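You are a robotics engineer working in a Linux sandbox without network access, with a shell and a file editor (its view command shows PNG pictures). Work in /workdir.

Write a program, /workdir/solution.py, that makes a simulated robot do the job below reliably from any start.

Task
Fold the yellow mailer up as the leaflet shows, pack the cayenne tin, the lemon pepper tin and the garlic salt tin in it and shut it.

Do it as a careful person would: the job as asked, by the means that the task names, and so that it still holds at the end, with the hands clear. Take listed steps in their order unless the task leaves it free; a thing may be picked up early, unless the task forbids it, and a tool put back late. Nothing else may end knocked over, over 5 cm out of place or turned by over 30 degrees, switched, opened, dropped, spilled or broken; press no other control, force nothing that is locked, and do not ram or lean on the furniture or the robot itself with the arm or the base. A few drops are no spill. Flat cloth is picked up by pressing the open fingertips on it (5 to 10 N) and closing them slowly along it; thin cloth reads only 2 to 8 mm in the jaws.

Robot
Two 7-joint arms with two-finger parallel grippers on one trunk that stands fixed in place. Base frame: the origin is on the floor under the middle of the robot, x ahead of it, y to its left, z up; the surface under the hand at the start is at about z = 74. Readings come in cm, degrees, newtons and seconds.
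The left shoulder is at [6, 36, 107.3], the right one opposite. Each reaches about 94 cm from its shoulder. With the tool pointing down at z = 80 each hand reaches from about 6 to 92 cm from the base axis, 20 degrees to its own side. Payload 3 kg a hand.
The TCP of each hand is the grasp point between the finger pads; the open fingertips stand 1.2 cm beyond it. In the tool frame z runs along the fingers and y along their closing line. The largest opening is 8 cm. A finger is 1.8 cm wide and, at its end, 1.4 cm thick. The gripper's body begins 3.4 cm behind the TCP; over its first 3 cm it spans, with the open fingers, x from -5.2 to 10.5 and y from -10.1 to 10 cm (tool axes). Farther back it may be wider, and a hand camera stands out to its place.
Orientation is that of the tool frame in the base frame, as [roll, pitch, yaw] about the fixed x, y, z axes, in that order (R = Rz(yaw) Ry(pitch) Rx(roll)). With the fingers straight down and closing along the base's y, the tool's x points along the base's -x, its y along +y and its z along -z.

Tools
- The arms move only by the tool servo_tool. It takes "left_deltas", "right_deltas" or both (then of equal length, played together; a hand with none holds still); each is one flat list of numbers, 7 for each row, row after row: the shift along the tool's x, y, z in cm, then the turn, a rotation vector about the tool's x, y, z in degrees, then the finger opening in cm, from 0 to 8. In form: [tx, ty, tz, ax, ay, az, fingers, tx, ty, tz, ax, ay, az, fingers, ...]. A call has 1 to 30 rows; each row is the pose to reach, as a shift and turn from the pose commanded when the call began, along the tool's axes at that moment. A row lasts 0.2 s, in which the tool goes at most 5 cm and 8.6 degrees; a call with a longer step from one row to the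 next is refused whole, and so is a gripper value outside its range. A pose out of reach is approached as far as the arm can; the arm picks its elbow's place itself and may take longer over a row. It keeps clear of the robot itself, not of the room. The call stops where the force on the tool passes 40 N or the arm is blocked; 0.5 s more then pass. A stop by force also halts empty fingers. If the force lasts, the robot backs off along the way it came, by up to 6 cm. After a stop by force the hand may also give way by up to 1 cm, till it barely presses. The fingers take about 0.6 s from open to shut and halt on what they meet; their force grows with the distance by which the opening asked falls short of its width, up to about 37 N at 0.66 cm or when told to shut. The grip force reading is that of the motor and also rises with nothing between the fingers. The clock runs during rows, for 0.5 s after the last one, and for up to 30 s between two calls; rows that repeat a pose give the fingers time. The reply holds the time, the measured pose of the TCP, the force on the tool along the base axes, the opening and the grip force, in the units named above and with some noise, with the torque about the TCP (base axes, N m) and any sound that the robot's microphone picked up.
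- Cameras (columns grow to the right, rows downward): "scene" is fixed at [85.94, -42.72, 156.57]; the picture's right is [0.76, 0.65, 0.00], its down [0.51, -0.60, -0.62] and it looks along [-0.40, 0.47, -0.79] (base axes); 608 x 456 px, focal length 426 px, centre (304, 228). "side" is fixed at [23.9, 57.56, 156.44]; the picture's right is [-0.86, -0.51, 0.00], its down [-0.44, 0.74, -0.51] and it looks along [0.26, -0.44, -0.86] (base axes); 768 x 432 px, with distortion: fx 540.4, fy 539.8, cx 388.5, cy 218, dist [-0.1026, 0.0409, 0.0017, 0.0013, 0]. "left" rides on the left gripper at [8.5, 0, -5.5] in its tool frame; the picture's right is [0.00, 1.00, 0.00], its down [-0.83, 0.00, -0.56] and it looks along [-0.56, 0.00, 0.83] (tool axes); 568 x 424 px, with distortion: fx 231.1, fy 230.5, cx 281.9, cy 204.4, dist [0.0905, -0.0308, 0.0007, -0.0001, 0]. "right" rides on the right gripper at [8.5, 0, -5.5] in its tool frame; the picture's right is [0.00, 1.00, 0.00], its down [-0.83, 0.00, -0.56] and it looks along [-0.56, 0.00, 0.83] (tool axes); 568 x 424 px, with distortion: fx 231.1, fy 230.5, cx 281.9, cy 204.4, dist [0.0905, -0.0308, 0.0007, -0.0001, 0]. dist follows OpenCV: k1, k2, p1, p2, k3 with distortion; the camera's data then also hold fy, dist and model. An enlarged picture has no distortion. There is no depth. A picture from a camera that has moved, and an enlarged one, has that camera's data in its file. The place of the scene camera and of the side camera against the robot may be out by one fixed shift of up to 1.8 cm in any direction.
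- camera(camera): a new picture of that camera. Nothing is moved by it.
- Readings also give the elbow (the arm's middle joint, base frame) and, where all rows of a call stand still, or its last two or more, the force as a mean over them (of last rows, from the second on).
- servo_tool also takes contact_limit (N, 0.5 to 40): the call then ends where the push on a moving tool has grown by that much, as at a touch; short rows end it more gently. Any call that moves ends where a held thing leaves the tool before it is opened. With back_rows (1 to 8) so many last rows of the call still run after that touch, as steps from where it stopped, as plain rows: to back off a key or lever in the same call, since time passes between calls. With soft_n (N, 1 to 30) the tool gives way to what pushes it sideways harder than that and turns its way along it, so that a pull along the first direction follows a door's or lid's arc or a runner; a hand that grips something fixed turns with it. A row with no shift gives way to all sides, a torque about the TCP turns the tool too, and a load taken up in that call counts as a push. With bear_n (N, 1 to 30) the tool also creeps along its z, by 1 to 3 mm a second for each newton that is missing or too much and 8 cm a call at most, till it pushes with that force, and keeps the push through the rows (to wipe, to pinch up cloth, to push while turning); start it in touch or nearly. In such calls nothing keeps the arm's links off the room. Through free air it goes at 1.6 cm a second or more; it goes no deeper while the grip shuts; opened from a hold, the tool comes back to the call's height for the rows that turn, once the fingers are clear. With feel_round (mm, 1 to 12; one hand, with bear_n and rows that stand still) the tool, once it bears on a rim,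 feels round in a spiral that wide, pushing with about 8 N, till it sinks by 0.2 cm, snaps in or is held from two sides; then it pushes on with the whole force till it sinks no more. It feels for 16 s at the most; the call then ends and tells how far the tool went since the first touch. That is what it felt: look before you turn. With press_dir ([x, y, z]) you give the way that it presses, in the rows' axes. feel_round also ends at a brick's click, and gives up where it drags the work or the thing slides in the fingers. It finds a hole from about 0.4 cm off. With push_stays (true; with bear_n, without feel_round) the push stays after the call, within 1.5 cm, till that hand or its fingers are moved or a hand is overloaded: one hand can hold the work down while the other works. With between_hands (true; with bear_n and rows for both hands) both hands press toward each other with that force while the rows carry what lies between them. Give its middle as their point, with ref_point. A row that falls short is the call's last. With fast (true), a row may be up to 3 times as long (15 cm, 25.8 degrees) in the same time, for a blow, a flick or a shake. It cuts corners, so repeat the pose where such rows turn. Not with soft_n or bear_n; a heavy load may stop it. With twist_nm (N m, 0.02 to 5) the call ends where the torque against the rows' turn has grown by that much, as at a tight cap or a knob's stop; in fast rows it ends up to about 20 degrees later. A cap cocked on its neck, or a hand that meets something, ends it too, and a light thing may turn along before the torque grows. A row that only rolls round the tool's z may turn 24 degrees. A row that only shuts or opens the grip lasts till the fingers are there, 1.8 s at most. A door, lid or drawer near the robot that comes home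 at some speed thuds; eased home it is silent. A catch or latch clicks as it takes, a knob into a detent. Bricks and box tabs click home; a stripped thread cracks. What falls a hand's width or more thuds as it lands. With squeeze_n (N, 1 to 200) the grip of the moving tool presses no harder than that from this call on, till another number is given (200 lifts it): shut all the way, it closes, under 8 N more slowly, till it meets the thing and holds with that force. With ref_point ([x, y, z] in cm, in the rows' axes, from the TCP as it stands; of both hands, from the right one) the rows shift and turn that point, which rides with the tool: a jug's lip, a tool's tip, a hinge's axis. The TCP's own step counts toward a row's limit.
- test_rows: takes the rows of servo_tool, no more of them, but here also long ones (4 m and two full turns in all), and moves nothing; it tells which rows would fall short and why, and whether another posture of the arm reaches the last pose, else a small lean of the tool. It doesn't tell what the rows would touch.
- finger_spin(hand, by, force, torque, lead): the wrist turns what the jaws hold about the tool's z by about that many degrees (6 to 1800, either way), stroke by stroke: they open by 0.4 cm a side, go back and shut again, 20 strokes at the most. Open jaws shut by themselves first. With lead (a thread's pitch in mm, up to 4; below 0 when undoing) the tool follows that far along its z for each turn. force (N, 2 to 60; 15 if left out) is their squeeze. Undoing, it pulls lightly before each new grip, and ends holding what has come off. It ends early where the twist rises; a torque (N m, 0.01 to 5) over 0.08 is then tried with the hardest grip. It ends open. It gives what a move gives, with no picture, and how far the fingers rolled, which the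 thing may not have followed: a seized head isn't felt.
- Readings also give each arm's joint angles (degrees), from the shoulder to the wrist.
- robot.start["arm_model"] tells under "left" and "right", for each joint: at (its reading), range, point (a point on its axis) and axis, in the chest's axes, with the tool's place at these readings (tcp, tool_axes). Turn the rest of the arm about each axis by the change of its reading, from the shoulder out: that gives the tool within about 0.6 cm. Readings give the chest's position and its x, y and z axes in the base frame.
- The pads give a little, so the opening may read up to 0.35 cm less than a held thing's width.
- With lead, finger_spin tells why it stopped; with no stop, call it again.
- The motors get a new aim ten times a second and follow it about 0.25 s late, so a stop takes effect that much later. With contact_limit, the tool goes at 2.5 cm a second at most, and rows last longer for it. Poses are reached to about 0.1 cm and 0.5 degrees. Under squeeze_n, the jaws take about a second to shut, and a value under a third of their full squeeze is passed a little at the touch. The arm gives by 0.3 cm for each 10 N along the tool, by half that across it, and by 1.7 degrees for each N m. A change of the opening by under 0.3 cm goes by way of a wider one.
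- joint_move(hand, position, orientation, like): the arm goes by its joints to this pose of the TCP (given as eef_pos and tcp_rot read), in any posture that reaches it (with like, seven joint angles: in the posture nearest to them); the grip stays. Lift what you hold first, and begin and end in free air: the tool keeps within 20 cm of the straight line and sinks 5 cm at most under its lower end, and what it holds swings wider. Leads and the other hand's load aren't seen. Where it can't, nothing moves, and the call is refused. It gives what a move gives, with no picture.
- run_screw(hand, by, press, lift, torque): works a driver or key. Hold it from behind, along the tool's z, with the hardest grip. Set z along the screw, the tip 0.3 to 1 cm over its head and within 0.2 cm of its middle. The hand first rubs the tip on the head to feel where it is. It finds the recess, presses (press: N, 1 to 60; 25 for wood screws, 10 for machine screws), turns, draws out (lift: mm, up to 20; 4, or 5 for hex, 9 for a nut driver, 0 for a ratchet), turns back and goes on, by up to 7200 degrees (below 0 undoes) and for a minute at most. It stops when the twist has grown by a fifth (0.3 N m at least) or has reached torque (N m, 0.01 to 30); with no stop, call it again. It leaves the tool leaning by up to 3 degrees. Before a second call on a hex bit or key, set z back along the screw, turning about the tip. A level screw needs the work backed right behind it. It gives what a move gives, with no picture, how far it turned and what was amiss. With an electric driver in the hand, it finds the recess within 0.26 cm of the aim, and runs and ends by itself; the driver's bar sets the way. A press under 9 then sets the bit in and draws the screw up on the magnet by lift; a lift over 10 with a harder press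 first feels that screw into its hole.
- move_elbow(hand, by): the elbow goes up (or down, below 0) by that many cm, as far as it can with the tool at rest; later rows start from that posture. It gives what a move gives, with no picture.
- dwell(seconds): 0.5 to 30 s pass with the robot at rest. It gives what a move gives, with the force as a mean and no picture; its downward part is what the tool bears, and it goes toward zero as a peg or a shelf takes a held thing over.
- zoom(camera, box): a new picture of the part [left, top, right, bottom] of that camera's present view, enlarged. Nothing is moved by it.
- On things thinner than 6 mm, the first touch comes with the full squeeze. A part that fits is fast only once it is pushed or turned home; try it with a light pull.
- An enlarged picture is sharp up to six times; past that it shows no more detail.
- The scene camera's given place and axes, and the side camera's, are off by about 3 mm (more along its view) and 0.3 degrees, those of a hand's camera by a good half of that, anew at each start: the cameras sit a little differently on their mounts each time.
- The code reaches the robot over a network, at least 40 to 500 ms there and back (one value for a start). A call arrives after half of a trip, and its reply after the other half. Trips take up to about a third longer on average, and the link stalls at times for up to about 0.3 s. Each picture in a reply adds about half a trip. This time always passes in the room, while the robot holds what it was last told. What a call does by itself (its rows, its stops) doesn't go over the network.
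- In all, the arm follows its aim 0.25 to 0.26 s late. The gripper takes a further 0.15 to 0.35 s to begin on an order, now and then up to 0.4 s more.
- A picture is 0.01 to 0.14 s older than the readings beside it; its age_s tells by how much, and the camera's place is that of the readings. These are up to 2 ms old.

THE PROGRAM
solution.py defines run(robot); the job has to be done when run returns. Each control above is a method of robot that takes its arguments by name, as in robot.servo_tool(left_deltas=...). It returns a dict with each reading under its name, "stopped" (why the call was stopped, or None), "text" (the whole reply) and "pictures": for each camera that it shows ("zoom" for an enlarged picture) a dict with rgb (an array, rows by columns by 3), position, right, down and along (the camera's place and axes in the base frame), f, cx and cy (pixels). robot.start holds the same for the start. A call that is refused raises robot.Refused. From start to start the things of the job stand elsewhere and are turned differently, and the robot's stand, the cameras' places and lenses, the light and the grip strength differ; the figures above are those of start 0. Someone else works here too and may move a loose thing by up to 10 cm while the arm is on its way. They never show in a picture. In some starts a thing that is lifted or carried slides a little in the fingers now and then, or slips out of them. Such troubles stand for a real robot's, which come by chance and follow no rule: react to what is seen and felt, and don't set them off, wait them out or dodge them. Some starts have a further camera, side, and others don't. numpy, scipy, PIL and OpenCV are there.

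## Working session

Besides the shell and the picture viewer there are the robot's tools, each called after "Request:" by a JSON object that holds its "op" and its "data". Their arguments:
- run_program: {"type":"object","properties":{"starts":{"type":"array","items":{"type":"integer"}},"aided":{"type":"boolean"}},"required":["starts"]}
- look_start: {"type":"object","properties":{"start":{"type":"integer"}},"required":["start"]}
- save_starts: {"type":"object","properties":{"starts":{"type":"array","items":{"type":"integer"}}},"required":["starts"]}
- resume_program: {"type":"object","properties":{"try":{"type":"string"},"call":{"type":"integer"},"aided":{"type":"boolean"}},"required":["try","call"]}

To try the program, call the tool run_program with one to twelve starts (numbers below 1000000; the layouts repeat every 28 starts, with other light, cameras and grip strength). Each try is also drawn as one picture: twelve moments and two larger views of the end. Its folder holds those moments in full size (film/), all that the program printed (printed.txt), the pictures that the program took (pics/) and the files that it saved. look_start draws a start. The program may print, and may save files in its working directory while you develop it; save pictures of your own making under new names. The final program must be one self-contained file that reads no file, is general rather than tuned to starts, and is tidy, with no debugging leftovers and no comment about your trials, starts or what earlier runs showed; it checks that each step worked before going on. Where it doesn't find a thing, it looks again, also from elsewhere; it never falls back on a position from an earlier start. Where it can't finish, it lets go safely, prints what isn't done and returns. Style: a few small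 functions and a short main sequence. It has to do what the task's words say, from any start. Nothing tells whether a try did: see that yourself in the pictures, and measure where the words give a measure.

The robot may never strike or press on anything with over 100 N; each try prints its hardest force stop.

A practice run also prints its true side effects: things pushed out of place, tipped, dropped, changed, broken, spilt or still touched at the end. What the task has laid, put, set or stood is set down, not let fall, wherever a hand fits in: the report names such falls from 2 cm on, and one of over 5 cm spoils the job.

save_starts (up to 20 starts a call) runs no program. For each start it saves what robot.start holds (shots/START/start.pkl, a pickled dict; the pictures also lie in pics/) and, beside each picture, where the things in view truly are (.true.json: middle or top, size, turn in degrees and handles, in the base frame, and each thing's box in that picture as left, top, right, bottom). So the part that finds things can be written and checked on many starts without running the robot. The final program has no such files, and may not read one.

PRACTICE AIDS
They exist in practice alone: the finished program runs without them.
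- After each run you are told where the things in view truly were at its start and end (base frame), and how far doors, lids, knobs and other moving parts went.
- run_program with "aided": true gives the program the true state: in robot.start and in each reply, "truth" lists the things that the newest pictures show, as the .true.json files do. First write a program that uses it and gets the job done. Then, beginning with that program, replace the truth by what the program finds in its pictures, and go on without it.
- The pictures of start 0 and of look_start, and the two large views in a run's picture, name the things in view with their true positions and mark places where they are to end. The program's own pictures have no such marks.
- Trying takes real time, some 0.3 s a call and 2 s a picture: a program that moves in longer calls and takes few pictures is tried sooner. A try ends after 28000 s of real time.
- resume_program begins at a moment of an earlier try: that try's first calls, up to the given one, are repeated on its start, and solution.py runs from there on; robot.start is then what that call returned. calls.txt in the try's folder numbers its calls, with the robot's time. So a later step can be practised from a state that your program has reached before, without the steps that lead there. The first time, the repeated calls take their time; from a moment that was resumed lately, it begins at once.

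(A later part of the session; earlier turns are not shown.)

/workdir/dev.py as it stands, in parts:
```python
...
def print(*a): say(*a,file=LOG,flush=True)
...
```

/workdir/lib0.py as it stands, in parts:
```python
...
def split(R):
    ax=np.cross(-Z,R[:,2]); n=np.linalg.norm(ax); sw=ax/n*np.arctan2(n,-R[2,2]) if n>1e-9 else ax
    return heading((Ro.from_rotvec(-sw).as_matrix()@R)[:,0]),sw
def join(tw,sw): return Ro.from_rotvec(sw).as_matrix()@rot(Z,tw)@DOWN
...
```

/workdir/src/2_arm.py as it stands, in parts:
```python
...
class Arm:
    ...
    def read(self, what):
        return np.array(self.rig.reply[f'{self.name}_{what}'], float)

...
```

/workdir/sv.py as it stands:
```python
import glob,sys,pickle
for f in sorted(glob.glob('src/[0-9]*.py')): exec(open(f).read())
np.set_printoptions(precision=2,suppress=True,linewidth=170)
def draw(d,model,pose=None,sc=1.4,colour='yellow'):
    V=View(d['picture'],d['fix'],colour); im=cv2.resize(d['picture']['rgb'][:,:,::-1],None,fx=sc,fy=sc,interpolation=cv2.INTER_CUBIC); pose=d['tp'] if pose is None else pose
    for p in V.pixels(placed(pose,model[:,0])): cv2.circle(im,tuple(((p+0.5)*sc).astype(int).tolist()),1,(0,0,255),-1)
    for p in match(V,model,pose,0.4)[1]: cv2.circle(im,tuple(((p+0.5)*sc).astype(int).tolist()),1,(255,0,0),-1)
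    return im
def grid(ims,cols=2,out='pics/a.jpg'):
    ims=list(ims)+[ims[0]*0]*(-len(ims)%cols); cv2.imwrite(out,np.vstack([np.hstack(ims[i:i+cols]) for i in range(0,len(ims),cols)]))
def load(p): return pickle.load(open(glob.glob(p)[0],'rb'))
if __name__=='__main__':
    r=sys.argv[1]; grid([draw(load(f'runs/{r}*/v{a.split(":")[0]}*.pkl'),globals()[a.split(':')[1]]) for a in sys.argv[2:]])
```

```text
truly, at the start (base frame, cm): yellow mailer middle [50.5, 23.8, 74.1], turned -121.0 degrees; cayenne tin middle [75.1, -13.7, 75.6], turned 105.0 degrees; yellow mailer inside top [50.8, 23.6, 74.3], turned -121.0 degrees; lemon pepper tin middle [66.8, -15.5, 75.6], turned 100.0 degrees; garlic salt tin middle [58.5, -17.3, 75.6], turned 106.0 degrees; yellow mailer back wall middle [57.5, 19.6, 74.1], turned to -0.0 degrees (shut 90.0, open 0.0); yellow mailer left back ear middle [63.4, 29.8, 74.1], turned to 0.0 degrees (shut 90.0, open 0.0); yellow mailer lid middle [64.3, 15.5, 74.1], turned to -0.0 degrees (shut 90.0, open 0.0); yellow mailer left outer wall middle [57.1, 34.8, 74.1], turned to -0.0 degrees (shut 90.0, open 0.0); yellow mailer front wall middle [43.6, 27.9, 74.1], turned to 0.0 degrees (shut 90.0, open 0.0); yellow mailer left lid wing middle [69.9, 24.8, 74.1], turned to 0.0 degrees (shut 90.0, open 0.0); yellow mailer right back ear middle [51.3, 9.6, 74.1], turned to 0.0 degrees (shut 90.0, open 0.0); yellow mailer left wall top middle [58.8, 37.6, 74.1], turned to -0.0 degrees (shut 90.0, open 0.0); yellow mailer right outer wall middle [43.9, 12.8, 74.1], turned to -0.0 degrees (shut 90.0, open 0.0); yellow mailer left front ear middle [49.7, 37.9, 74.1], turned to -0.0 degrees (shut 90.0, open 0.0); yellow mailer right lid wing middle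 [58.7, 6.2, 74.1], turned to 0.0 degrees (shut 90.0, open 0.0)
truly, at the end (base frame, cm): yellow mailer middle [49.6, 22.8, 74.1], turned -86.0 degrees; cayenne tin middle [50.3, 17.5, 75.1], turned 5.0 degrees; lemon pepper tin middle [49.7, 27.9, 75.1], turned 5.0 degrees; garlic salt tin middle [50.0, 22.8, 75.1], turned 3.0 degrees; yellow mailer left wall top middle [48.9, 32.3, 80.1], turned to 86.3 degrees (shut 90.0, open 0.0); yellow mailer right wall top middle [50.2, 13.3, 80.1], turned to 88.0 degrees (shut 90.0, open 0.0); yellow mailer left front ear middle [45.7, 32.0, 77.2], turned to 89.4 degrees (shut 90.0, open 0.0); yellow mailer left outer wall middle [48.9, 32.6, 77.1], turned to 89.5 degrees (shut 90.0, open 0.0); yellow mailer right front ear middle [47.0, 13.0, 77.2], turned to 89.4 degrees (shut 90.0, open 0.0); yellow mailer left inner wall middle [48.9, 31.9, 77.2], turned to 93.0 degrees (shut 90.0, open 0.0); yellow mailer left lid wing middle [49.1, 31.3, 77.7], turned to 94.5 degrees (shut 90.0, open 0.0); yellow mailer right outer wall middle [50.3, 12.9, 77.1], turned to 89.5 degrees (shut 90.0, open 0.0); yellow mailer right inner wall middle [50.2, 13.6, 77.2], turned to 91.3 degrees (shut 90.0, open 0.0); yellow mailer left back ear middle [51.7, 32.4, 76.9], turned to 89.5 degrees (shut 90.0, open 0.0); yellow mailer right lid wing middle [50.3, 14.3, 77.7], turned to 95.5 degrees (shut 90.0, open 0.0); yellow mailer lid middle [49.6, 22.8, 79.8], turned to 91.1 degrees (shut 90.0, open 0.0)
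truly, parts that move: yellow mailer back wall turns from 90 (shut) to 0 (open) degrees: -0 at the start, -0 to 144.3 on the way, 91.3 at the end; yellow mailer left back ear turns from 90 (shut) to 0 (open) degrees: 0 at the start, -22 to 142.2 on the way, 89.5 at the end; yellow mailer lid turns from 90 (shut) to 0 (open) degrees: -0 at the start, -57 to 91.2 on the way, 91.1 at the end; yellow mailer left outer wall turns from 90 (shut) to 0 (open) degrees: -0 at the start, -0 to 90.4 on the way, 89.5 at the end; yellow mailer front wall turns from 90 (shut) to 0 (open) degrees: 0 at the start, 0 to 97 on the way, 83.4 at the end; yellow mailer left lid wing turns from 90 (shut) to 0 (open) degrees: 0 at the start, 0 to 167.2 on the way, 94.5 at the end; yellow mailer right back ear turns from 90 (shut) to 0 (open) degrees: 0 at the start, -22 to 143.1 on the way, 89.5 at the end; yellow mailer left wall top turns from 90 (shut) to 0 (open) degrees: -0 at the start, -0 to 89.8 on the way, 86.3 at the end
DONE 737.5
elbow (-36.39, 'overlook') raised 12

start 59: the program ran to its end; ended at 636 s after 322 calls; force stops 0; side effects: none; picture: runs/096_start59/film.png
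truly, at the start (base frame, cm): yellow mailer middle [56.6, 11.5, 74.1], turned -73.0 degrees; cayenne tin middle [50.7, -16.7, 75.6], turned -153.0 degrees; yellow mailer inside top [57.0, 11.6, 74.3], turned -73.0 degrees; lemon pepper tin middle [54.1, -24.5, 75.6], turned -158.0 degrees; garlic salt tin middle [57.5, -32.3, 75.6], turned -152.0 degrees; yellow mailer left back ear middle [60.8, 25.1, 74.1], turned to 0.0 degrees (shut 90.0, open 0.0); yellow mailer back wall middle [64.4, 13.9, 74.1], turned to -0.0 degrees (shut 90.0, open 0.0); yellow mailer left outer wall middle [52.9, 23.7, 74.1], turned to -0.0 degrees (shut 90.0, open 0.0); yellow mailer left lid wing middle [68.8, 26.5, 74.1], turned to 0.0 degrees (shut 90.0, open 0.0); yellow mailer left wall top middle [52.0, 26.9, 74.1], turned to -0.0 degrees (shut 90.0, open 0.0); yellow mailer lid middle [72.0, 16.2, 74.1], turned to -0.0 degrees (shut 90.0, open 0.0); yellow mailer left inner wall middle [51.0, 30.0, 74.1], turned to -0.0 degrees (shut 90.0, open 0.0); yellow mailer left front ear middle [45.6, 20.4, 74.1], turned to -0.0 degrees (shut 90.0, open 0.0); yellow mailer front wall middle [48.9, 9.2, 74.1], turned to 0.0 degrees (shut 90.0, open 0.0); yellow mailer tuck flap middle [79.2, 18.4, 74.1], turned to -0.0 degrees (shut 90.0, open 0.0); small teal board middle [54.1, -24.5, 74.4], turned -156.0 degrees
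truly, at the end (base frame, cm): yellow mailer middle [49.5, 23.1, 74.1], turned -88.0 degrees; cayenne tin middle [50.3, 17.7, 75.1], turned -180.0 degrees; yellow mailer inside top [49.9, 23.1, 74.3], turned -88.0 degrees; yellow mailer left wall top middle [49.1, 32.6, 80.1], turned to 85.7 degrees (shut 90.0, open 0.0); yellow mailer right wall top middle [49.9, 13.6, 80.1], turned to 87.5 degrees (shut 90.0, open 0.0); yellow mailer left front ear middle [45.9, 32.4, 77.2], turned to 89.4 degrees (shut 90.0, open 0.0); yellow mailer left outer wall middle [49.1, 32.9, 77.1], turned to 89.5 degrees (shut 90.0, open 0.0); yellow mailer left inner wall middle [49.1, 32.2, 77.2], turned to 93.5 degrees (shut 90.0, open 0.0); yellow mailer left lid wing middle [49.2, 31.4, 77.7], turned to 98.6 degrees (shut 90.0, open 0.0); yellow mailer right front ear middle [46.7, 13.4, 77.2], turned to 89.4 degrees (shut 90.0, open 0.0); yellow mailer right outer wall middle [49.9, 13.2, 77.1], turned to 89.6 degrees (shut 90.0, open 0.0); yellow mailer left back ear middle [51.9, 32.7, 76.9], turned to 89.5 degrees (shut 90.0, open 0.0); yellow mailer right inner wall middle [49.9, 13.9, 77.2], turned to 91.8 degrees (shut 90.0, open 0.0); yellow mailer right lid wing middle [50.0, 14.5, 77.7], turned to 94.5 degrees (shut 90.0, open 0.0); yellow mailer right back ear middle [52.7, 13.7, 76.9], turned to 89.5 degrees (shut 90.0, open 0.0); yellow mailer lid middle [49.5, 23.1, 79.8], turned to 91.3 degrees (shut 90.0, open 0.0)
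truly, parts that move: yellow mailer left back ear turns from 90 (shut) to 0 (open) degrees: 0 at the start, -20.5 to 142.7 on the way, 89.5 at the end; yellow mailer back wall turns from 90 (shut) to 0 (open) degrees: -0 at the start, -0 to 143.7 on the way, 91.3 at the end; yellow mailer left outer wall turns from 90 (shut) to 0 (open) degrees: -0 at the start, -0.1 to 90.6 on the way, 89.5 at the end; yellow mailer left lid wing turns from 90 (shut) to 0 (open) degrees: 0 at the start, -1.4 to 172 on the way, 98.6 at the end; yellow mailer left wall top turns from 90 (shut) to 0 (open) degrees: -0 at the start, -0 to 89.5 on the way, 85.7 at the end; yellow mailer lid turns from 90 (shut) to 0 (open) degrees: -0 at the start, -57.3 to 91.3 on the way, 91.3 at the end; yellow mailer left inner wall turns from 90 (shut) to 0 (open) degrees: -0 at the start, -0 to 109.7 on the way, 93.5 at the end; yellow mailer left front ear turns from 90 (shut) to 0 (open) degrees: -0 at the start, -0 to 169.6 on the way, 89.4 at the end
DONE 634.3
elbow (-35.1, 'overlook') raised 7

start 60: the program ran to its end; ended at 665 s after 323 calls; force stops 0; side effects: none; picture: runs/096_start60/film.png
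truly, at the start (base frame, cm): yellow mailer middle [49.7, 20.1, 74.1], turned -104.0 degrees; cayenne tin middle [49.2, -13.6, 75.6], turned 179.0 degrees; yellow mailer inside top [50.1, 20.0, 74.3], turned -104.0 degrees; lemon pepper tin middle [48.6, -22.1, 75.6], turned 174.0 degrees; garlic salt tin middle [48.0, -30.6, 75.6], turned 180.0 degrees; yellow mailer back wall middle [57.6, 18.2, 74.1], turned to -0.0 degrees (shut 90.0, open 0.0); yellow mailer front wall middle [41.8, 22.0, 74.1], turned to 0.0 degrees (shut 90.0, open 0.0); yellow mailer right outer wall middle [46.7, 7.6, 74.1], turned to -0.0 degrees (shut 90.0, open 0.0); yellow mailer right back ear middle [54.7, 6.8, 74.1], turned to 0.0 degrees (shut 90.0, open 0.0); yellow mailer right front ear middle [39.2, 10.5, 74.1], turned to -0.0 degrees (shut 90.0, open 0.0); yellow mailer right wall top middle [45.9, 4.4, 74.1], turned to -0.0 degrees (shut 90.0, open 0.0); small teal board middle [48.6, -22.1, 74.4], turned 176.0 degrees; yellow mailer lid middle [65.3, 16.3, 74.1], turned to -0.0 degrees (shut 90.0, open 0.0); yellow mailer left outer wall middle [52.7, 32.5, 74.1], turned to -0.0 degrees (shut 90.0, open 0.0); yellow mailer right inner wall middle [45.1, 1.3, 74.1], turned to -0.0 degrees (shut 90.0, open 0.0); yellow mailer left back ear middle [60.2, 29.6, 74.1], turned to 0.0 degrees (shut 90.0, open 0.0)
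truly, at the end (base frame, cm): yellow mailer middle [50.0, 22.4, 74.1], turned -89.0 degrees; cayenne tin middle [50.4, 17.1, 75.1], turned -179.0 degrees; yellow mailer inside top [50.4, 22.4, 74.3], turned -89.0 degrees; lemon pepper tin middle [50.1, 27.7, 75.1], turned -179.0 degrees; garlic salt tin middle [50.2, 22.4, 75.1], turned -179.0 degrees; yellow mailer left wall top middle [49.8, 31.9, 80.1], turned to 85.2 degrees (shut 90.0, open 0.0); yellow mailer right wall top middle [50.2, 12.9, 80.1], turned to 87.8 degrees (shut 90.0, open 0.0); yellow mailer left front ear middle [46.5, 31.8, 77.2], turned to 89.4 degrees (shut 90.0, open 0.0); yellow mailer right front ear middle [47.0, 12.8, 77.2], turned to 89.5 degrees (shut 90.0, open 0.0); yellow mailer left outer wall middle [49.8, 32.2, 77.1], turned to 89.5 degrees (shut 90.0, open 0.0); yellow mailer right outer wall middle [50.2, 12.5, 77.1], turned to 89.5 degrees (shut 90.0, open 0.0); yellow mailer left inner wall middle [49.8, 31.5, 77.2], turned to 94.0 degrees (shut 90.0, open 0.0); yellow mailer left lid wing middle [49.9, 30.8, 77.7], turned to 98.1 degrees (shut 90.0, open 0.0); yellow mailer right inner wall middle [50.2, 13.2, 77.2], turned to 91.5 degrees (shut 90.0, open 0.0); yellow mailer right lid wing middle [50.3, 13.9, 77.7], turned to 96.0 degrees (shut 90.0, open 0.0); yellow mailer right back ear middle [53.1, 12.9, 76.9], turned to 89.4 degrees (shut 90.0, open 0.0)
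truly, parts that move: yellow mailer back wall turns from 90 (shut) to 0 (open) degrees: -0 at the start, -0 to 143.9 on the way, 91.3 at the end; yellow mailer front wall turns from 90 (shut) to 0 (open) degrees: 0 at the start, 0 to 96.7 on the way, 83.3 at the end; yellow mailer right outer wall turns from 90 (shut) to 0 (open) degrees: -0 at the start, -0 to 90.5 on the way, 89.5 at the end; yellow mailer right back ear turns from 90 (shut) to 0 (open) degrees: 0 at the start, -20.9 to 142.5 on the way, 89.4 at the end; yellow mailer right front ear turns from 90 (shut) to 0 (open) degrees: -0 at the start, -0 to 172 on the way, 89.5 at the end; yellow mailer right wall top turns from 90 (shut) to 0 (open) degrees: -0 at the start, -0 to 92.1 on the way, 87.8 at the end; yellow mailer lid turns from 90 (shut) to 0 (open) degrees: -0 at the start, -56.5 to 91.4 on the way, 91.3 at the end; yellow mailer left outer wall turns from 90 (shut) to 0 (open) degrees: -0 at the start, -0 to 90.4 on the way, 89.5 at the end
DONE 663.5
elbow (-35.98, 'overlook') raised 8

start 62: the program ran to its end; ended at 495 s after 216 calls; force stops 0; side effects: none; picture: runs/096_start62/film.png
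truly, at the start (base frame, cm): yellow mailer middle [52.0, 25.1, 74.1], turned -64.0 degrees; cayenne tin middle [86.7, -9.2, 75.6], turned 148.0 degrees; yellow mailer inside top [52.3, 25.2, 74.3], turned -64.0 degrees; lemon pepper tin middle [81.8, -16.1, 75.6], turned 143.0 degrees; garlic salt tin middle [76.9, -23.1, 75.6], turned 149.0 degrees; yellow mailer back wall middle [59.3, 28.6, 74.1], turned to -0.0 degrees (shut 90.0, open 0.0); yellow mailer lid middle [66.4, 32.0, 74.1], turned to -0.0 degrees (shut 90.0, open 0.0); yellow mailer left back ear middle [54.0, 39.1, 74.1], turned to 0.0 degrees (shut 90.0, open 0.0); yellow mailer left lid wing middle [61.7, 41.8, 74.1], turned to 0.0 degrees (shut 90.0, open 0.0); yellow mailer right back ear middle [64.2, 17.9, 74.1], turned to 0.0 degrees (shut 90.0, open 0.0); yellow mailer tuck flap middle [73.2, 35.3, 74.1], turned to -0.0 degrees (shut 90.0, open 0.0); yellow mailer right lid wing middle [71.2, 22.3, 74.1], turned to 0.0 degrees (shut 90.0, open 0.0); yellow mailer left outer wall middle [46.4, 36.6, 74.1], turned to -0.0 degrees (shut 90.0, open 0.0); yellow mailer left wall top middle [45.0, 39.6, 74.1], turned to -0.0 degrees (shut 90.0, open 0.0); yellow mailer right outer wall middle [57.5, 13.5, 74.1], turned to -0.0 degrees (shut 90.0, open 0.0); yellow mailer front wall middle [44.7, 21.6, 74.1], turned to 0.0 degrees (shut 90.0, open 0.0)
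truly, at the end (base frame, cm): yellow mailer middle [50.3, 22.2, 74.1], turned -90.0 degrees; cayenne tin middle [86.7, -9.2, 75.6], turned 148.0 degrees; yellow mailer inside top [50.7, 22.2, 74.3], turned -90.0 degrees; lemon pepper tin middle [81.8, -16.1, 75.6], turned 143.0 degrees; garlic salt tin middle [76.9, -23.1, 75.6], turned 149.0 degrees; small teal board middle [81.8, -16.1, 74.4], turned 145.0 degrees; yellow mailer left wall top middle [50.3, 31.7, 80.1], turned to 82.5 degrees (shut 90.0, open 0.0); yellow mailer left front ear middle [47.1, 31.7, 77.2], turned to 89.4 degrees (shut 90.0, open 0.0); yellow mailer left lid wing middle [57.6, 30.5, 85.3], turned to 99.0 degrees (shut 90.0, open 0.0); yellow mailer left outer wall middle [50.3, 32.0, 77.1], turned to 89.5 degrees (shut 90.0, open 0.0); yellow mailer left inner wall middle [50.3, 31.3, 77.3], turned to 96.7 degrees (shut 90.0, open 0.0); yellow mailer left back ear middle [53.6, 31.7, 77.2], turned to 89.4 degrees (shut 90.0, open 0.0); yellow mailer front wall middle [44.9, 22.2, 77.1], turned to 84.2 degrees (shut 90.0, open 0.0); yellow mailer lid middle [59.3, 22.2, 83.9], turned to -31.7 degrees (shut 90.0, open 0.0); yellow mailer tuck flap middle [62.0, 22.2, 90.4], turned to 47.1 degrees (shut 90.0, open 0.0); yellow mailer back wall middle [55.8, 22.2, 77.1], turned to 83.1 degrees (shut 90.0, open 0.0)
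truly, parts that move: yellow mailer back wall turns from 90 (shut) to 0 (open) degrees: -0 at the start, -0 to 144.6 on the way, 83.1 at the end; yellow mailer lid turns from 90 (shut) to 0 (open) degrees: -0 at the start, -56.7 to 38.6 on the way, -31.7 at the end; yellow mailer left back ear turns from 90 (shut) to 0 (open) degrees: 0 at the start, -22.9 to 142.7 on the way, 89.4 at the end; yellow mailer left lid wing turns from 90 (shut) to 0 (open) degrees: 0 at the start, -1.5 to 172 on the way, 99 at the end; yellow mailer right back ear turns from 90 (shut) to 0 (open) degrees: 0 at the start, -22.9 to 140.6 on the way, 89.4 at the end; yellow mailer tuck flap turns from 90 (shut) to 0 (open) degrees: -0 at the start, -0.9 to 92.7 on the way, 47.1 at the end; yellow mailer right lid wing turns from 90 (shut) to 0 (open) degrees: 0 at the start, 0 to 169.2 on the way, 95.3 at the end; yellow mailer left outer wall turns from 90 (shut) to 0 (open) degrees: -0 at the start, -0.3 to 90.3 on the way, 89.5 at the end
HALT 214 a move was stopped: out of reach
elbow (-37.05, 'overlook') raised 4

start 66: the program ran to its end; ended at 494 s after 213 calls; force stops 1, the hardest at 40 N; side effects: none; picture: runs/096_start66/film.png
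truly, at the start (base frame, cm): yellow mailer middle [48.5, 20.6, 74.1], turned -105.0 degrees; cayenne tin middle [71.1, -7.5, 75.6], turned 161.0 degrees; yellow mailer inside top [48.9, 20.5, 74.3], turned -105.0 degrees; lemon pepper tin middle [67.9, -15.4, 75.6], turned 156.0 degrees; garlic salt tin middle [64.6, -23.2, 75.6], turned 162.0 degrees; yellow mailer front wall middle [40.7, 22.6, 74.1], turned to 0.0 degrees (shut 90.0, open 0.0); yellow mailer left front ear middle [43.8, 34.0, 74.1], turned to -0.0 degrees (shut 90.0, open 0.0); yellow mailer left outer wall middle [51.8, 33.0, 74.1], turned to -0.0 degrees (shut 90.0, open 0.0); yellow mailer left wall top middle [52.6, 36.1, 74.1], turned to -0.0 degrees (shut 90.0, open 0.0); yellow mailer back wall middle [56.3, 18.5, 74.1], turned to -0.0 degrees (shut 90.0, open 0.0); yellow mailer left back ear middle [59.2, 29.9, 74.1], turned to 0.0 degrees (shut 90.0, open 0.0); yellow mailer right front ear middle [37.8, 11.2, 74.1], turned to -0.0 degrees (shut 90.0, open 0.0); yellow mailer left inner wall middle [53.4, 39.2, 74.1], turned to -0.0 degrees (shut 90.0, open 0.0); yellow mailer right outer wall middle [45.2, 8.2, 74.1], turned to -0.0 degrees (shut 90.0, open 0.0); yellow mailer right back ear middle [53.2, 7.2, 74.1], turned to 0.0 degrees (shut 90.0, open 0.0); yellow mailer right wall top middle [44.4, 5.0, 74.1], turned to -0.0 degrees (shut 90.0, open 0.0)
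truly, at the end (base frame, cm): yellow mailer middle [50.3, 22.1, 74.1], turned -90.0 degrees; cayenne tin middle [71.1, -7.5, 75.6], turned 161.0 degrees; yellow mailer inside top [50.7, 22.1, 74.3], turned -90.0 degrees; lemon pepper tin middle [67.9, -15.4, 75.6], turned 156.0 degrees; garlic salt tin middle [64.6, -23.2, 75.6], turned 162.0 degrees; small teal board middle [67.9, -15.4, 74.4], turned 158.0 degrees; yellow mailer left wall top middle [50.3, 31.6, 80.1], turned to 87.0 degrees (shut 90.0, open 0.0); yellow mailer left front ear middle [47.2, 31.6, 77.1], turned to 89.4 degrees (shut 90.0, open 0.0); yellow mailer left lid wing middle [57.6, 30.4, 85.3], turned to 98.6 degrees (shut 90.0, open 0.0); yellow mailer left outer wall middle [50.3, 31.9, 77.1], turned to 89.5 degrees (shut 90.0, open 0.0); yellow mailer left inner wall middle [50.3, 31.2, 77.2], turned to 92.3 degrees (shut 90.0, open 0.0); yellow mailer left back ear middle [53.5, 31.6, 77.2], turned to 89.4 degrees (shut 90.0, open 0.0); yellow mailer right lid wing middle [57.5, 13.6, 85.3], turned to 96.0 degrees (shut 90.0, open 0.0); yellow mailer front wall middle [44.9, 22.1, 77.1], turned to 86.0 degrees (shut 90.0, open 0.0); yellow mailer tuck flap middle [61.9, 22.0, 90.4], turned to 47.1 degrees (shut 90.0, open 0.0); yellow mailer lid middle [59.2, 22.0, 83.9], turned to -31.6 degrees (shut 90.0, open 0.0)
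truly, parts that move: yellow mailer front wall turns from 90 (shut) to 0 (open) degrees: 0 at the start, 0 to 96.4 on the way, 86 at the end; yellow mailer left front ear turns from 90 (shut) to 0 (open) degrees: -0 at the start, -0 to 168.5 on the way, 89.4 at the end; yellow mailer left outer wall turns from 90 (shut) to 0 (open) degrees: -0 at the start, -0 to 90.4 on the way, 89.5 at the end; yellow mailer left wall top turns from 90 (shut) to 0 (open) degrees: -0 at the start, -0 to 89.3 on the way, 87 at the end; yellow mailer back wall turns from 90 (shut) to 0 (open) degrees: -0 at the start, -0 to 143.9 on the way, 83.2 at the end; yellow mailer left back ear turns from 90 (shut) to 0 (open) degrees: 0 at the start, -20.8 to 143.7 on the way, 89.4 at the end; yellow mailer right front ear turns from 90 (shut) to 0 (open) degrees: -0 at the start, -0 to 169.7 on the way, 89.4 at the end; yellow mailer left inner wall turns from 90 (shut) to 0 (open) degrees: -0 at the start, -0 to 109.7 on the way, 92.3 at the end
HALT 211 a move was stopped: out of reach
elbow (-35.54, 'overlook') raised 8

start 69: the program ran to its end; ended at 212 s after 103 calls; force stops 2, the hardest at 40 N; side effects: fry mailer front is still touched; picture: runs/096_start69/film.png
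truly, at the start (base frame, cm): yellow mailer middle [61.4, 17.6, 74.1], turned 72.0 degrees; cayenne tin middle [48.3, -11.9, 75.6], turned -169.0 degrees; yellow mailer inside top [61.0, 17.7, 74.3], turned 72.0 degrees; lemon pepper tin middle [49.6, -20.3, 75.6], turned -174.0 degrees; garlic salt tin middle [50.8, -28.7, 75.6], turned -168.0 degrees; yellow mailer right back ear middle [57.4, 31.2, 74.1], turned to 0.0 degrees (shut 90.0, open 0.0); small teal board middle [49.6, -20.3, 74.4], turned -172.0 degrees; yellow mailer right outer wall middle [65.3, 29.8, 74.1], turned to -0.0 degrees (shut 90.0, open 0.0); yellow mailer back wall middle [53.7, 20.1, 74.1], turned to -0.0 degrees (shut 90.0, open 0.0); yellow mailer right wall top middle [66.3, 32.9, 74.1], turned to -0.0 degrees (shut 90.0, open 0.0); yellow mailer right lid wing middle [49.5, 32.9, 74.1], turned to 0.0 degrees (shut 90.0, open 0.0); yellow mailer right inner wall middle [67.3, 35.9, 74.1], turned to -0.0 degrees (shut 90.0, open 0.0); yellow mailer lid middle [46.1, 22.5, 74.1], turned to -0.0 degrees (shut 90.0, open 0.0); yellow mailer right front ear middle [72.6, 26.3, 74.1], turned to -0.0 degrees (shut 90.0, open 0.0); yellow mailer front wall middle [69.1, 15.1, 74.1], turned to 0.0 degrees (shut 90.0, open 0.0); yellow mailer tuck flap middle [38.9, 24.9, 74.1], turned to -0.0 degrees (shut 90.0, open 0.0)
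truly, at the end (base frame, cm): yellow mailer middle [50.5, 23.2, 74.1], turned -13.0 degrees; cayenne tin middle [48.3, -11.9, 75.6], turned -169.0 degrees; yellow mailer inside top [50.6, 23.6, 74.3], turned -13.0 degrees; lemon pepper tin middle [49.6, -20.3, 75.6], turned -174.0 degrees; garlic salt tin middle [50.8, -28.7, 75.6], turned -168.0 degrees; yellow mailer right front ear middle [60.9, 15.8, 76.9], turned to 0.0 degrees (shut 90.0, open 0.0); yellow mailer front wall middle [49.4, 18.5, 77.1], turned to 96.6 degrees (shut 90.0, open 0.0); yellow mailer right outer wall middle [63.0, 20.3, 74.2], turned to 0.4 degrees (shut 90.0, open 0.0); yellow mailer right wall top middle [66.2, 19.6, 74.2], turned to -0.0 degrees (shut 90.0, open 0.0); yellow mailer right back ear middle [63.4, 26.7, 76.7], turned to -6.2 degrees (shut 90.0, open 0.0); yellow mailer back wall middle [51.9, 29.2, 77.0], turned to 71.1 degrees (shut 90.0, open 0.0); yellow mailer right inner wall middle [69.3, 18.8, 74.2], turned to -0.0 degrees (shut 90.0, open 0.0); yellow mailer tuck flap middle [54.2, 39.1, 88.3], turned to -0.2 degrees (shut 90.0, open 0.0); yellow mailer right lid wing middle [63.5, 31.2, 83.1], turned to -0.0 degrees (shut 90.0, open 0.0); yellow mailer lid middle [52.9, 33.7, 83.1], turned to -28.4 degrees (shut 90.0, open 0.0); yellow mailer left front ear middle [38.0, 21.2, 76.9], turned to 0.1 degrees (shut 90.0, open 0.0)
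truly, parts that move: yellow mailer right back ear turns from 90 (shut) to 0 (open) degrees: 0 at the start, -21.9 to 0.1 on the way, -6.2 at the end; yellow mailer right outer wall turns from 90 (shut) to 0 (open) degrees: -0 at the start, -0 to 1.3 on the way, 0.4 at the end; yellow mailer back wall turns from 90 (shut) to 0 (open) degrees: -0 at the start, -0.1 to 144.3 on the way, 71.1 at the end; yellow mailer right wall top turns from 90 (shut) to 0 (open) degrees: -0 at the start, -0 to -0 on the way, -0 at the end; yellow mailer right lid wing turns from 90 (shut) to 0 (open) degrees: 0 at the start, 0 to 0.2 on the way, -0 at the end; yellow mailer right inner wall turns from 90 (shut) to 0 (open) degrees: -0 at the start, -0 to -0 on the way, -0 at the end; yellow mailer lid turns from 90 (shut) to 0 (open) degrees: -0 at the start, -56.7 to 15.9 on the way, -28.4 at the end; yellow mailer right front ear turns from 90 (shut) to 0 (open) degrees: -0 at the start, -0 to 0.1 on the way, 0 at the end
HALT 101 a move was stopped: out of reach
elbow (-38.09, 'overlook') raised 3

start 74: the program ran to its end; ended at 732 s after 365 calls; force stops 1, the hardest at 41 N; side effects: fry mailer lid is still touched; fry mailer right side is still touched; fry mailer right roll is still touched; picture: runs/096_start74/film.png
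truly, at the start (base frame, cm): yellow mailer middle [54.1, 3.0, 74.2], turned -62.0 degrees; cayenne tin middle [51.1, -36.7, 75.7], turned -3.0 degrees; yellow mailer inside top [54.4, 3.2, 74.3], turned -62.0 degrees; lemon pepper tin middle [52.0, -28.3, 75.7], turned -8.0 degrees; garlic salt tin middle [52.9, -19.8, 75.7], turned -2.0 degrees; yellow mailer front wall middle [46.9, -0.8, 74.2], turned to 0.0 degrees (shut 90.0, open 0.0); yellow mailer left front ear middle [41.5, 9.6, 74.2], turned to 0.0 degrees (shut 90.0, open 0.0); yellow mailer left outer wall middle [48.1, 14.3, 74.2], turned to -0.0 degrees (shut 90.0, open 0.0); yellow mailer left wall top middle [46.5, 17.2, 74.2], turned to -0.0 degrees (shut 90.0, open 0.0); small teal board middle [52.0, -28.3, 74.4], turned -6.0 degrees; yellow mailer back wall middle [61.2, 6.8, 74.2], turned to -0.0 degrees (shut 90.0, open 0.0); yellow mailer left back ear middle [55.6, 17.1, 74.2], turned to -0.0 degrees (shut 90.0, open 0.0); yellow mailer left inner wall middle [45.0, 20.0, 74.2], turned to -0.0 degrees (shut 90.0, open 0.0); yellow mailer right front ear middle [52.6, -11.1, 74.2], turned to -0.0 degrees (shut 90.0, open 0.0); yellow mailer right outer wall middle [60.1, -8.3, 74.2], turned to -0.0 degrees (shut 90.0, open 0.0); yellow mailer right back ear middle [66.6, -3.6, 74.2], turned to -0.0 degrees (shut 90.0, open 0.0)
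truly, at the end (base frame, cm): yellow mailer middle [47.1, 23.7, 74.2], turned -77.0 degrees; cayenne tin middle [48.9, 18.5, 75.1], turned 12.0 degrees; yellow mailer inside top [47.5, 23.8, 74.3], turned -77.0 degrees; lemon pepper tin middle [46.4, 28.9, 75.1], turned 12.0 degrees; garlic salt tin middle [47.7, 23.8, 75.1], turned 12.0 degrees; yellow mailer right wall top middle [49.2, 14.5, 80.1], turned to 87.1 degrees (shut 90.0, open 0.0); yellow mailer lid middle [47.1, 23.7, 80.8], turned to 80.2 degrees (shut 90.0, open 0.0); yellow mailer right lid wing middle [48.7, 15.4, 78.7], turned to 95.2 degrees (shut 90.0, open 0.0); yellow mailer right outer wall middle [49.3, 14.1, 77.1], turned to 90.2 degrees (shut 90.0, open 0.0); yellow mailer right inner wall middle [49.1, 14.8, 77.2], turned to 92.2 degrees (shut 90.0, open 0.0); yellow mailer right front ear middle [46.0, 13.8, 77.2], turned to 90.9 degrees (shut 90.0, open 0.0); yellow mailer tuck flap middle [42.2, 22.6, 78.9], turned to 95.6 degrees (shut 90.0, open 0.0); yellow mailer right back ear middle [52.0, 15.1, 76.9], turned to 89.7 degrees (shut 90.0, open 0.0); yellow mailer front wall middle [41.7, 22.5, 77.0], turned to 83.2 degrees (shut 90.0, open 0.0); yellow mailer back wall middle [52.0, 24.8, 77.1], turned to 91.3 degrees (shut 90.0, open 0.0); yellow mailer left lid wing middle [45.0, 31.7, 78.7], turned to 102.2 degrees (shut 90.0, open 0.0)
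truly, parts that move: yellow mailer front wall turns from 90 (shut) to 0 (open) degrees: 0 at the start, 0 to 96.4 on the way, 83.2 at the end; yellow mailer left front ear turns from 90 (shut) to 0 (open) degrees: 0 at the start, 0 to 163.3 on the way, 89.4 at the end; yellow mailer left outer wall turns from 90 (shut) to 0 (open) degrees: -0 at the start, -0.3 to 90.4 on the way, 89.5 at the end; yellow mailer left wall top turns from 90 (shut) to 0 (open) degrees: -0 at the start, -0.2 to 92.2 on the way, 86.6 at the end; yellow mailer back wall turns from 90 (shut) to 0 (open) degrees: -0 at the start, -0 to 143.9 on the way, 91.3 at the end; yellow mailer left back ear turns from 90 (shut) to 0 (open) degrees: -0 at the start, -21 to 142.1 on the way, 89.4 at the end; yellow mailer left inner wall turns from 90 (shut) to 0 (open) degrees: -0 at the start, -0 to 109.8 on the way, 92.7 at the end; yellow mailer right front ear turns from 90 (shut) to 0 (open) degrees: -0 at the start, -0 to 172 on the way, 90.9 at the end
HALT 363 a move was stopped: stopped in row 2 (left hand): the force on the tool passed its limit at 41 N (the readings are from after the stop); the commanded pose is now the measured one
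elbow (-35.83, 'overlook') raised 10
```

```bash
cd /workdir; grep -h WING runs/096*/log.txt | sort -k2,3 | awk '{print $2,$3,$4,$5,$6,$7,$9,$10}' | tr -d "(),"| awk '{k=$1" "$2; s[k]=s[k]" "$4"/"$7"("substr($3,2)")"} END{for(k in s)print k,s[k]}' | sort; grep -h "flat" runs/096*/log.txt | awk '{printf "%.2f ",$2}'; echo; grep -h fold_ears runs/096*/log.txt | grep -o "[lr]fe=[0-9]*" | tr '\n' ' '; echo; for s in 62 66 69; do echo == $s; tail -5 runs/096_start$s/log.txt | cut -c1-420; done; grep -h leant runs/096*/log.txt | cut -c1-200
```

```text
left 53  164.7/90.9(2.3) 171.5/93.8(2.4) 161.8/90.0(2.7) 164.2/90.5(2.7) 164.2/90.2(2.8) 159.5/88.4(2.9) 166.6/90.6(2.9) 165.7/90.8(3.1) 171.2/93.8(3.1) 161.6/89.1(3.2) 167.1/92.2(3.3)
left 60  172.0/98.6(2.6) 172.0/99.0(2.9) 167.2/94.7(3.0) 172.0/98.3(3.2) 172.0/99.0(3.2) 172.0/99.9(3.2) 172.0/98.4(3.3) 172.0/99.3(3.6) 172.0/97.9(4.0)
right 53  164.5/91.0(2.4) 157.4/87.2(2.5) 158.5/88.4(2.5) 159.2/86.8(2.7) 160.2/87.9(2.7) 161.9/87.4(2.8) 158.9/86.8(3.2) 157.7/87.4(3.4) 155.7/85.6(3.7) 156.4/86.6(3.8) 156.1/86.3(4.2)
right 60  172.0/96.3(2.5) 171.6/94.7(2.6) 171.1/96.3(2.7) 168.5/94.8(2.8) 169.2/95.4(2.8) 171.9/95.6(3.1) 172.0/95.9(3.2) 172.0/99.5(3.3) 172.0/96.2(3.5) 172.0/95.1(3.5) 172.0/95.8(3.9)
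-0.75 -0.92 -0.74 -0.93 -0.99 -0.95 -1.00 -0.99 -0.79 -0.86 -1.00 1.00 -1.00 -0.83 -0.91 -0.88 -1.00 -0.84 -0.98 -1.00 -1.00 -1.00 -1.00 
lfe=89 rfe=89 lfe=91 rfe=92 lfe=90 rfe=92 lfe=89 rfe=92 lfe=89 rfe=90 lfe=91 rfe=92 rfe=96 lfe=89 rfe=91 lfe=91 rfe=92 lfe=90 rfe=91 lfe=90 rfe=90 lfe=86 rfe=92 
== 62
[205] watch_box lookl moved 0.07 err [ 0.07 -0.01 -0.  ] 
[212] spot_tin t=490 [ 86.5  -9.  -32. ]  c[31.5 36.3  1.6]/-122/0 l[38.4 31.4  1.6]/-127/0 g[45.3 26.5  1.6]/-121/0
[214] pick_tin:1015 R[36.93 29.64 17.25] M[ 50.3  22.2 -89.9]  right hand out of reach, approached as far as the arm can: row 1 (row 1: the arm is stretched; short by 1.7 cm and 2.0 degrees) [15 70 -5 28 14 92 33]
[214] pick_tin FAILED a move was stopped: out of reach 
HALT a move was stopped: out of reach
== 66
[206] watch_box lookl moved 0.06 err [ 0.09 -0.04 -0.02] rwt=88
[209] spot_tin t=488 [ 71.  -7. -10.]  c[29.6 20.9  1.6]/-108/0 l[37.5 17.7  1.6]/-113/0 g[45.3 14.4  1.6]/-107/0
[211] pick_tin:1015 R[30.6  24.59 12.92] M[ 50.3  22.1 -90.1]  right hand out of reach, approached as far as the arm can: row 4 (row 4: the arm is stretched; short by 1.7 cm and 1.0 degrees) [18 73  1 27  8 97 29]
[211] pick_tin FAILED a move was stopped: out of reach 
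HALT a move was stopped: out of reach
== 69
[88] fold_front_wall lookr moved 0.31 err [-0.03 -0.   -0.1 ] 
[90] fold_front_wall lookr moved 0.01 err [-0.02 -0.   -0.12] 
[101] fold_front_wall:791 R[ 6.5  -4.66  3.69] F[1.2 1.4 2.4] g0.28 M[ 50.5  23.2 -12.9] bw=71 fw=97 rbe=-6 right hand out of reach, approached as far as the arm can: row 23 (row 23: the arm is stretched; short by 0.3 cm and 0.0 degrees) [  39   82   13   26    3   92 -123]
[101] fold_front_wall FAILED a move was stopped: out of reach 
HALT a move was stopped: out of reach
```

```bash
cd /workdir; for s in 40 53 74 55 28 57 59 60; do echo == $s; grep -A100 "in_box" runs/096_start$s/log.txt | sed -n '/hold_down\|swing/,$p' | grep -v "look" | cut -c1-210; done
```

```text
== 40
[303] hold_down t=597   
[306] swing_lid t=612  bw=91 l=46 lwt=86 
[322] tuck_in t=636  fw=83 l=60 tf=41 
[331] is_shut t=648 False  
[342] hold_down t=662   
[345] swing_lid t=676   
[361] tuck_in t=700  l=61 
[370] is_shut t=713 False  
[381] hold_down t=726   
[384] swing_lid t=741   
[400] tuck_in t=765  l=61 riw=92 
[409] is_shut t=779 False  
HALT the lid would not stay shut
== 53
[323] hold_down t=645   
[326] swing_lid t=660  bw=89 l=47 
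[342] tuck_in t=686  fw=83 l=60 tf=42 
[352] is_shut t=701 False  
[363] hold_down t=715   
[366] swing_lid t=730   
[382] tuck_in t=758  l=61 riw=93 tf=39 
[391] is_shut t=771 False  
[402] hold_down t=785   
[405] swing_lid t=800   
[421] tuck_in t=827  l=59 rwt=86 tf=46 
[430] is_shut t=841 False  
HALT the lid would not stay shut
== 74
[304] hold_down t=622   
[307] swing_lid t=636  bw=91 l=45 
[313] tuck_in:1145 L[-1.02 -1.7   9.92] F[-0.9 -3.   3.6] M[ 49.9  22.3 -88. ] tf=106 stopped in row 2 (left hand): the held thing left the tool; the commanded pose is now the measured one
[324] tuck_in t=662  l=79 tf=96 
[333] is_shut t=677 False  
[344] hold_down t=691   
[347] swing_lid t=706   
[362] tuck_in:1147 L[-0.9  -3.16  7.6 ] F[0.5 2.8 8.5] g7.04 M[ 47.1  23.7 -77.1]  stopped in row 2 (left hand): the force on the tool passed its limit at 41 N (the readings are from after the stop); the comman
[363] tuck_in FAILED a move was stopped: stopped in row 2 (left hand): the force on the tool passed its limit at 41 N (the readings are from after the stop); the commanded pose is now the measured one 
HALT a move was stopped: stopped in row 2 (left hand): the force on the tool passed its limit at 41 N (the readings are from after the stop); the commanded pose is now the measured one
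== 55
[311] hold_down t=616   
[314] swing_lid t=631  bw=91 l=45 
[319] tuck_in:1145 L[-1.07 -2.11 10.7 ] F[ 0.2 -2.1  2.6] tf=85 stopped in row 3 (left hand): the held thing left the tool; the commanded pose is now the measured one
[331] tuck_in t=657  l=91 tf=88 
[341] is_shut t=673 True  
== 28
[303] hold_down t=656   
[306] swing_lid t=672  bw=91 l=45 lwt=86 
[322] tuck_in t=699  l=91 tf=89 
[331] is_shut t=714 True  
== 57
[350] hold_down t=685   
[353] swing_lid t=700  bw=91 l=46 lwt=86 
[369] tuck_in t=724  fw=84 l=91 rwt=88 tf=88 
[378] is_shut t=738 True  
== 59
[292] hold_down t=581   
[295] swing_lid t=596  bw=91 l=46 
[311] tuck_in t=621  l=91 tf=88 
[320] is_shut t=634 True  
== 60
[293] hold_down t=609   
[296] swing_lid t=624  bw=91 l=46 lwt=85 
[312] tuck_in t=649  l=91 tf=88 
[321] is_shut t=664 True  
```

```bash
cd /workdir; cat > c.py <<'E'
exec(open('sv.py').read().split("if __name__")[0])
import sys
for s in (40,53,74,55,28,57,59,60):
    fs=sorted(glob.glob(f'runs/096_start{s}/v*.pkl')); k=max(i for i,f in enumerate(fs) if 'in_box' in f)
    print(s,' '.join('%s:%s'%(f.split('/')[-1][1:4],np.round(load(f)['tp'],1)) for f in fs[k+1:k+7] if load(f)['tp'] is not None))
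E
python3 c.py; grep -B8 -A6 "flat 1.0\|flat 0.9" runs/096*/log.txt | cut -c1-200; sed -n '300,324p' runs/096_start40/calls.txt | cut -c1-80 | head -3; ls runs/096_start40/pics | grep -E "^3[3-9]" | grep png | tr '\n' ' '; grep -h stow_tin runs/096*/log.txt | grep -o " [clg]\[[^]]*1\.[1-9]\]/[-0-9]*/[0-9]*" | tr -d '\n'
```

```text
40 290:[ 50.3  21.8 -89.7] 292:[ 50.3  21.8 -89.7] 299:[ 50.3  21.8 -89.7] 303:[ 50.3  21.8 -89.7] 330:[ 51.1  22.4 -90.3] 331:[ 51.1  22.4 -90.3]
53 309:[ 49.3  22.5 -89.5] 311:[ 49.3  22.5 -89.5] 319:[ 49.3  22.5 -89.5] 323:[ 49.3  22.5 -89.2] 351:[ 50.   23.2 -88.5] 352:[ 50.   23.2 -88.5]
74 290:[ 50.1  22.  -90.1] 292:[ 50.1  22.  -90.1] 300:[ 50.1  22.  -90.1] 304:[ 50.1  22.  -89.9] 332:[ 48.8  23.1 -85. ] 333:[ 48.8  23.1 -85. ]
55 297:[ 49.8  21.8 -89.9] 299:[ 49.8  21.8 -89.9] 307:[ 49.8  21.8 -89.9] 311:[ 49.8  21.8 -89.9] 340:[ 48.5  22.5 -87.4] 341:[ 48.5  22.5 -87.4]
28 289:[ 49.6  21.8 -89.7] 291:[ 49.6  21.8 -89.7] 299:[ 49.6  21.8 -89.7] 303:[ 49.6  21.8 -89.3] 330:[ 49.5  22.1 -88.5] 331:[ 49.5  22.1 -88.5]
57 337:[ 50.2  22.  -90.1] 339:[ 50.2  22.  -90.1] 346:[ 50.2  22.  -90.1] 350:[ 50.3  22.  -90.5] 377:[ 49.6  22.8 -85.9] 378:[ 49.6  22.8 -85.9]
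59 279:[ 49.9  22.1 -90.1] 281:[ 49.9  22.1 -90.1] 288:[ 49.9  22.1 -90.1] 292:[ 49.9  22.1 -89.5] 319:[ 49.5  23.1 -87.7] 320:[ 49.5  23.1 -87.7]
60 279:[ 50.1  22.1 -89.7] 281:[ 50.1  22.1 -89.7] 289:[ 50.1  22.1 -89.7] 293:[ 50.1  22.1 -89.7] 320:[ 50.   22.4 -88.8] 321:[ 50.   22.4 -88.8]
runs/096_start57/log.txt-[108] roll_hem t=226  bw=73 lbe=89 liw=91 low=88 lwt=57 
runs/096_start57/log.txt-[118] latch_hem:895 L[-8.6  -1.24  2.01] g2.92 M[ 50.2  24.  -90. ] bw=83 liw=79 lwt=77 stopped in row 1 (left hand): the held thing left the tool; the commanded pose is now t
runs/096_start57/log.txt-[122] latch_hem:898 L[-9.48 -0.79  1.6 ] d[ 0.   -0.08  0.77] F[ 0.1 -4.8 25.6] g0.94 liw=91 lwt=90 heard: click
runs/096_start57/log.txt-[125] latch_hem t=308   
runs/096_start57/log.txt-[134] take_hold t=324   
runs/096_start57/log.txt-[138] bring lookr moved 0.28 err [-0.01 -0.07 -0.05] 
runs/096_start57/log.txt-[145] fold_ears t=350  rbe=74 rfe=92 
runs/096_start57/log.txt-[155] raise_side t=366 False  
runs/096_start57/log.txt:   flat 0.9953003
runs/096_start57/log.txt-[159] fold_side lookr moved 0.25 err [-0.01 -0.04 -0.27] rlwg=68
runs/096_start57/log.txt-[166] fold_ears t=392  rbe=78 rfe=96 
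runs/096_start57/log.txt-[176] raise_side t=408 True rbe=84 riw=6 row=62 rwt=7 
runs/096_start57/log.txt-   flat -0.9971281
runs/096_start57/log.txt-[182] roll_hem t=423  rbe=89 riw=57 row=89 rwt=91 
runs/096_start57/log.txt-[188] latch_hem:898 R[ 9.49 -0.93  1.56] d[ 0.09 -0.08  0.76] F[ 6.2 -5.3 25.2] g0.96 M[ 50.2  28.9 -89.5] rfe=90 riw=90 heard: click
300 594.4 s servo_tool
301 596.5 s servo_tool
302 597.3 s servo_tool
330_right.png 332_left.png 334_left.png 342_left.png 346_left.png 374_left.png 375_left.png 377_left.png 383_left.png 387_left.png  c[5.2 0.4 1.1]/-90/0 l[-5.1  0.4  1.1]/-90/0 l[-5.5  0.4  1.1]/-89/0 g[0.1 0.4 1.1]/-89/0 c[4.9 0.1 1.1]/90/0 l[-5.   0.6  1.1]/90/0 g[0.  0.4 1.9]/90/20 c[5.4 0.3 1.1]/89/0 c[5.6 0.4 1.1]/90/0 l[-5.1  0.3  1.1]/90/0 g[0.1 0.5 1.1]/90/0 c[5.  0.3 1.1]/90/0 c[5.1 0.4 1.1]/90/0 l[-5.1  0.5  1.1]/91/0 g[0.2 0.3 1.1]/89/0 c[5.3 0.3 1.1]/90/0 c[5.2 0.4 1.1]/91/0 l[-5.1  0.5  1.1]/91/0 g[-0.1  0.5  1.1]/89/0 c[5.1 0.5 1.1]/-92/0 c[5.2 0.6 1.1]/-92/0 l[-5.1  0.3  1.1]/-89/0 l[-5.4  0.3  1.1]/-89/0 g[0.  0.6 1.1]/-90/0 c[5.2 0.3 1.1]/-91/0 l[-5.1  0.2  1.1]/-90/0 g[-0.   0.2  1.1]/-90/0 c[5.3 0.4 1.1]/88/0 c[5.3 0.5 1.1]/88/0 l[-5.2  0.5  1.1]/89/0 l[-5.6  0.5  1.1]/89/0 g[-0.1  0.4  1.1]/90/0
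```

```bash
cd /workdir; cat > c.py <<'E'
import json,glob,numpy as np
for s in range(28):
    f=glob.glob(f'shots/{s}/pics/*scene*.true.json')[0]; T=json.load(open(f)); T=T if isinstance(T,list) else T.get('things',T)
    o=[]
    for t in T:
        if t['name'].endswith(' tin'):
            x,y=t['centre'][:2]; d=np.hypot(x-6,y+36); rad=np.degrees(np.arctan2(y+36,x-6)); o.append('%s(%.0f,%.0f) d%.0f off%.0f'%(t['name'][0],x,y,d,(t['yaw']-rad+90)%180-90))
    print(s,' | '.join(o))
E
python3 c.py
```

```text
0 c(63,-20) d59 off-40 | l(59,-27) d54 off-38 | g(55,-35) d49 off-24
1 c(75,-14) d73 off87 | l(67,-16) d64 off81 | g(58,-17) d56 off86
2 c(68,-24) d63 off25 | l(63,-17) d60 off12 | g(58,-10) d59 off10
3 c(51,-17) d49 off4 | l(54,-24) d49 off9 | g(58,-32) d52 off24
4 c(49,-14) d49 off-28 | l(49,-22) d45 off-24 | g(48,-31) d42 off-7
5 c(39,-9) d43 off1 | l(44,-15) d43 off8 | g(49,-22) d46 off24
6 c(87,-9) d85 off-50 | l(82,-16) d78 off-52 | g(77,-23) d72 off-41
7 c(73,-22) d69 off50 | l(66,-18) d63 off39 | g(59,-13) d58 off39
8 c(48,-28) d42 off-0 | l(46,-19) d44 off-17 | g(45,-11) d47 off-21
9 c(58,-26) d52 off29 | l(52,-20) d49 off16 | g(47,-13) d47 off12
10 c(71,-8) d71 off-43 | l(68,-15) d65 off-42 | g(65,-23) d60 off-30
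11 c(66,-33) d61 off-2 | l(67,-24) d62 off-15 | g(67,-16) d64 off-16
12 c(81,-22) d76 off79 | l(72,-22) d68 off73 | g(64,-21) d60 off77
13 c(48,-12) d49 off-19 | l(50,-20) d46 off-14 | g(51,-29) d45 off3
14 c(47,-19) d45 off52 | l(55,-21) d51 off53 | g(63,-24) d59 off64
15 c(49,-33) d44 off8 | l(48,-24) d44 off-8 | g(47,-16) d45 off-13
16 c(54,-10) d55 off-24 | l(54,-18) d51 off-20 | g(54,-27) d49 off-5
17 c(82,-24) d77 off74 | l(74,-22) d69 off67 | g(65,-21) d61 off70
18 c(51,-37) d45 off-2 | l(52,-28) d47 off-18 | g(53,-20) d50 off-21
19 c(70,-13) d68 off80 | l(62,-14) d60 off74 | g(54,-15) d52 off77
20 c(54,-14) d53 off33 | l(61,-19) d58 off36 | g(68,-24) d63 off48
21 c(64,-25) d58 off50 | l(56,-21) d53 off39 | g(49,-16) d48 off37
22 c(54,-16) d52 off68 | l(62,-17) d59 off66 | g(71,-17) d67 off75
23 c(62,-12) d61 off13 | l(66,-19) d63 off15 | g(71,-26) d66 off28
24 c(56,-25) d52 off5 | l(54,-17) d52 off-10 | g(52,-8) d54 off-13
25 c(61,-24) d56 off0 | l(60,-16) d57 off-13 | g(59,-8) d60 off-15
26 c(62,-14) d60 off66 | l(53,-13) d52 off57 | g(44,-12) d45 off57
27 c(67,-27) d62 off6 | l(66,-19) d62 off-7 | g(64,-11) d63 off-9
```

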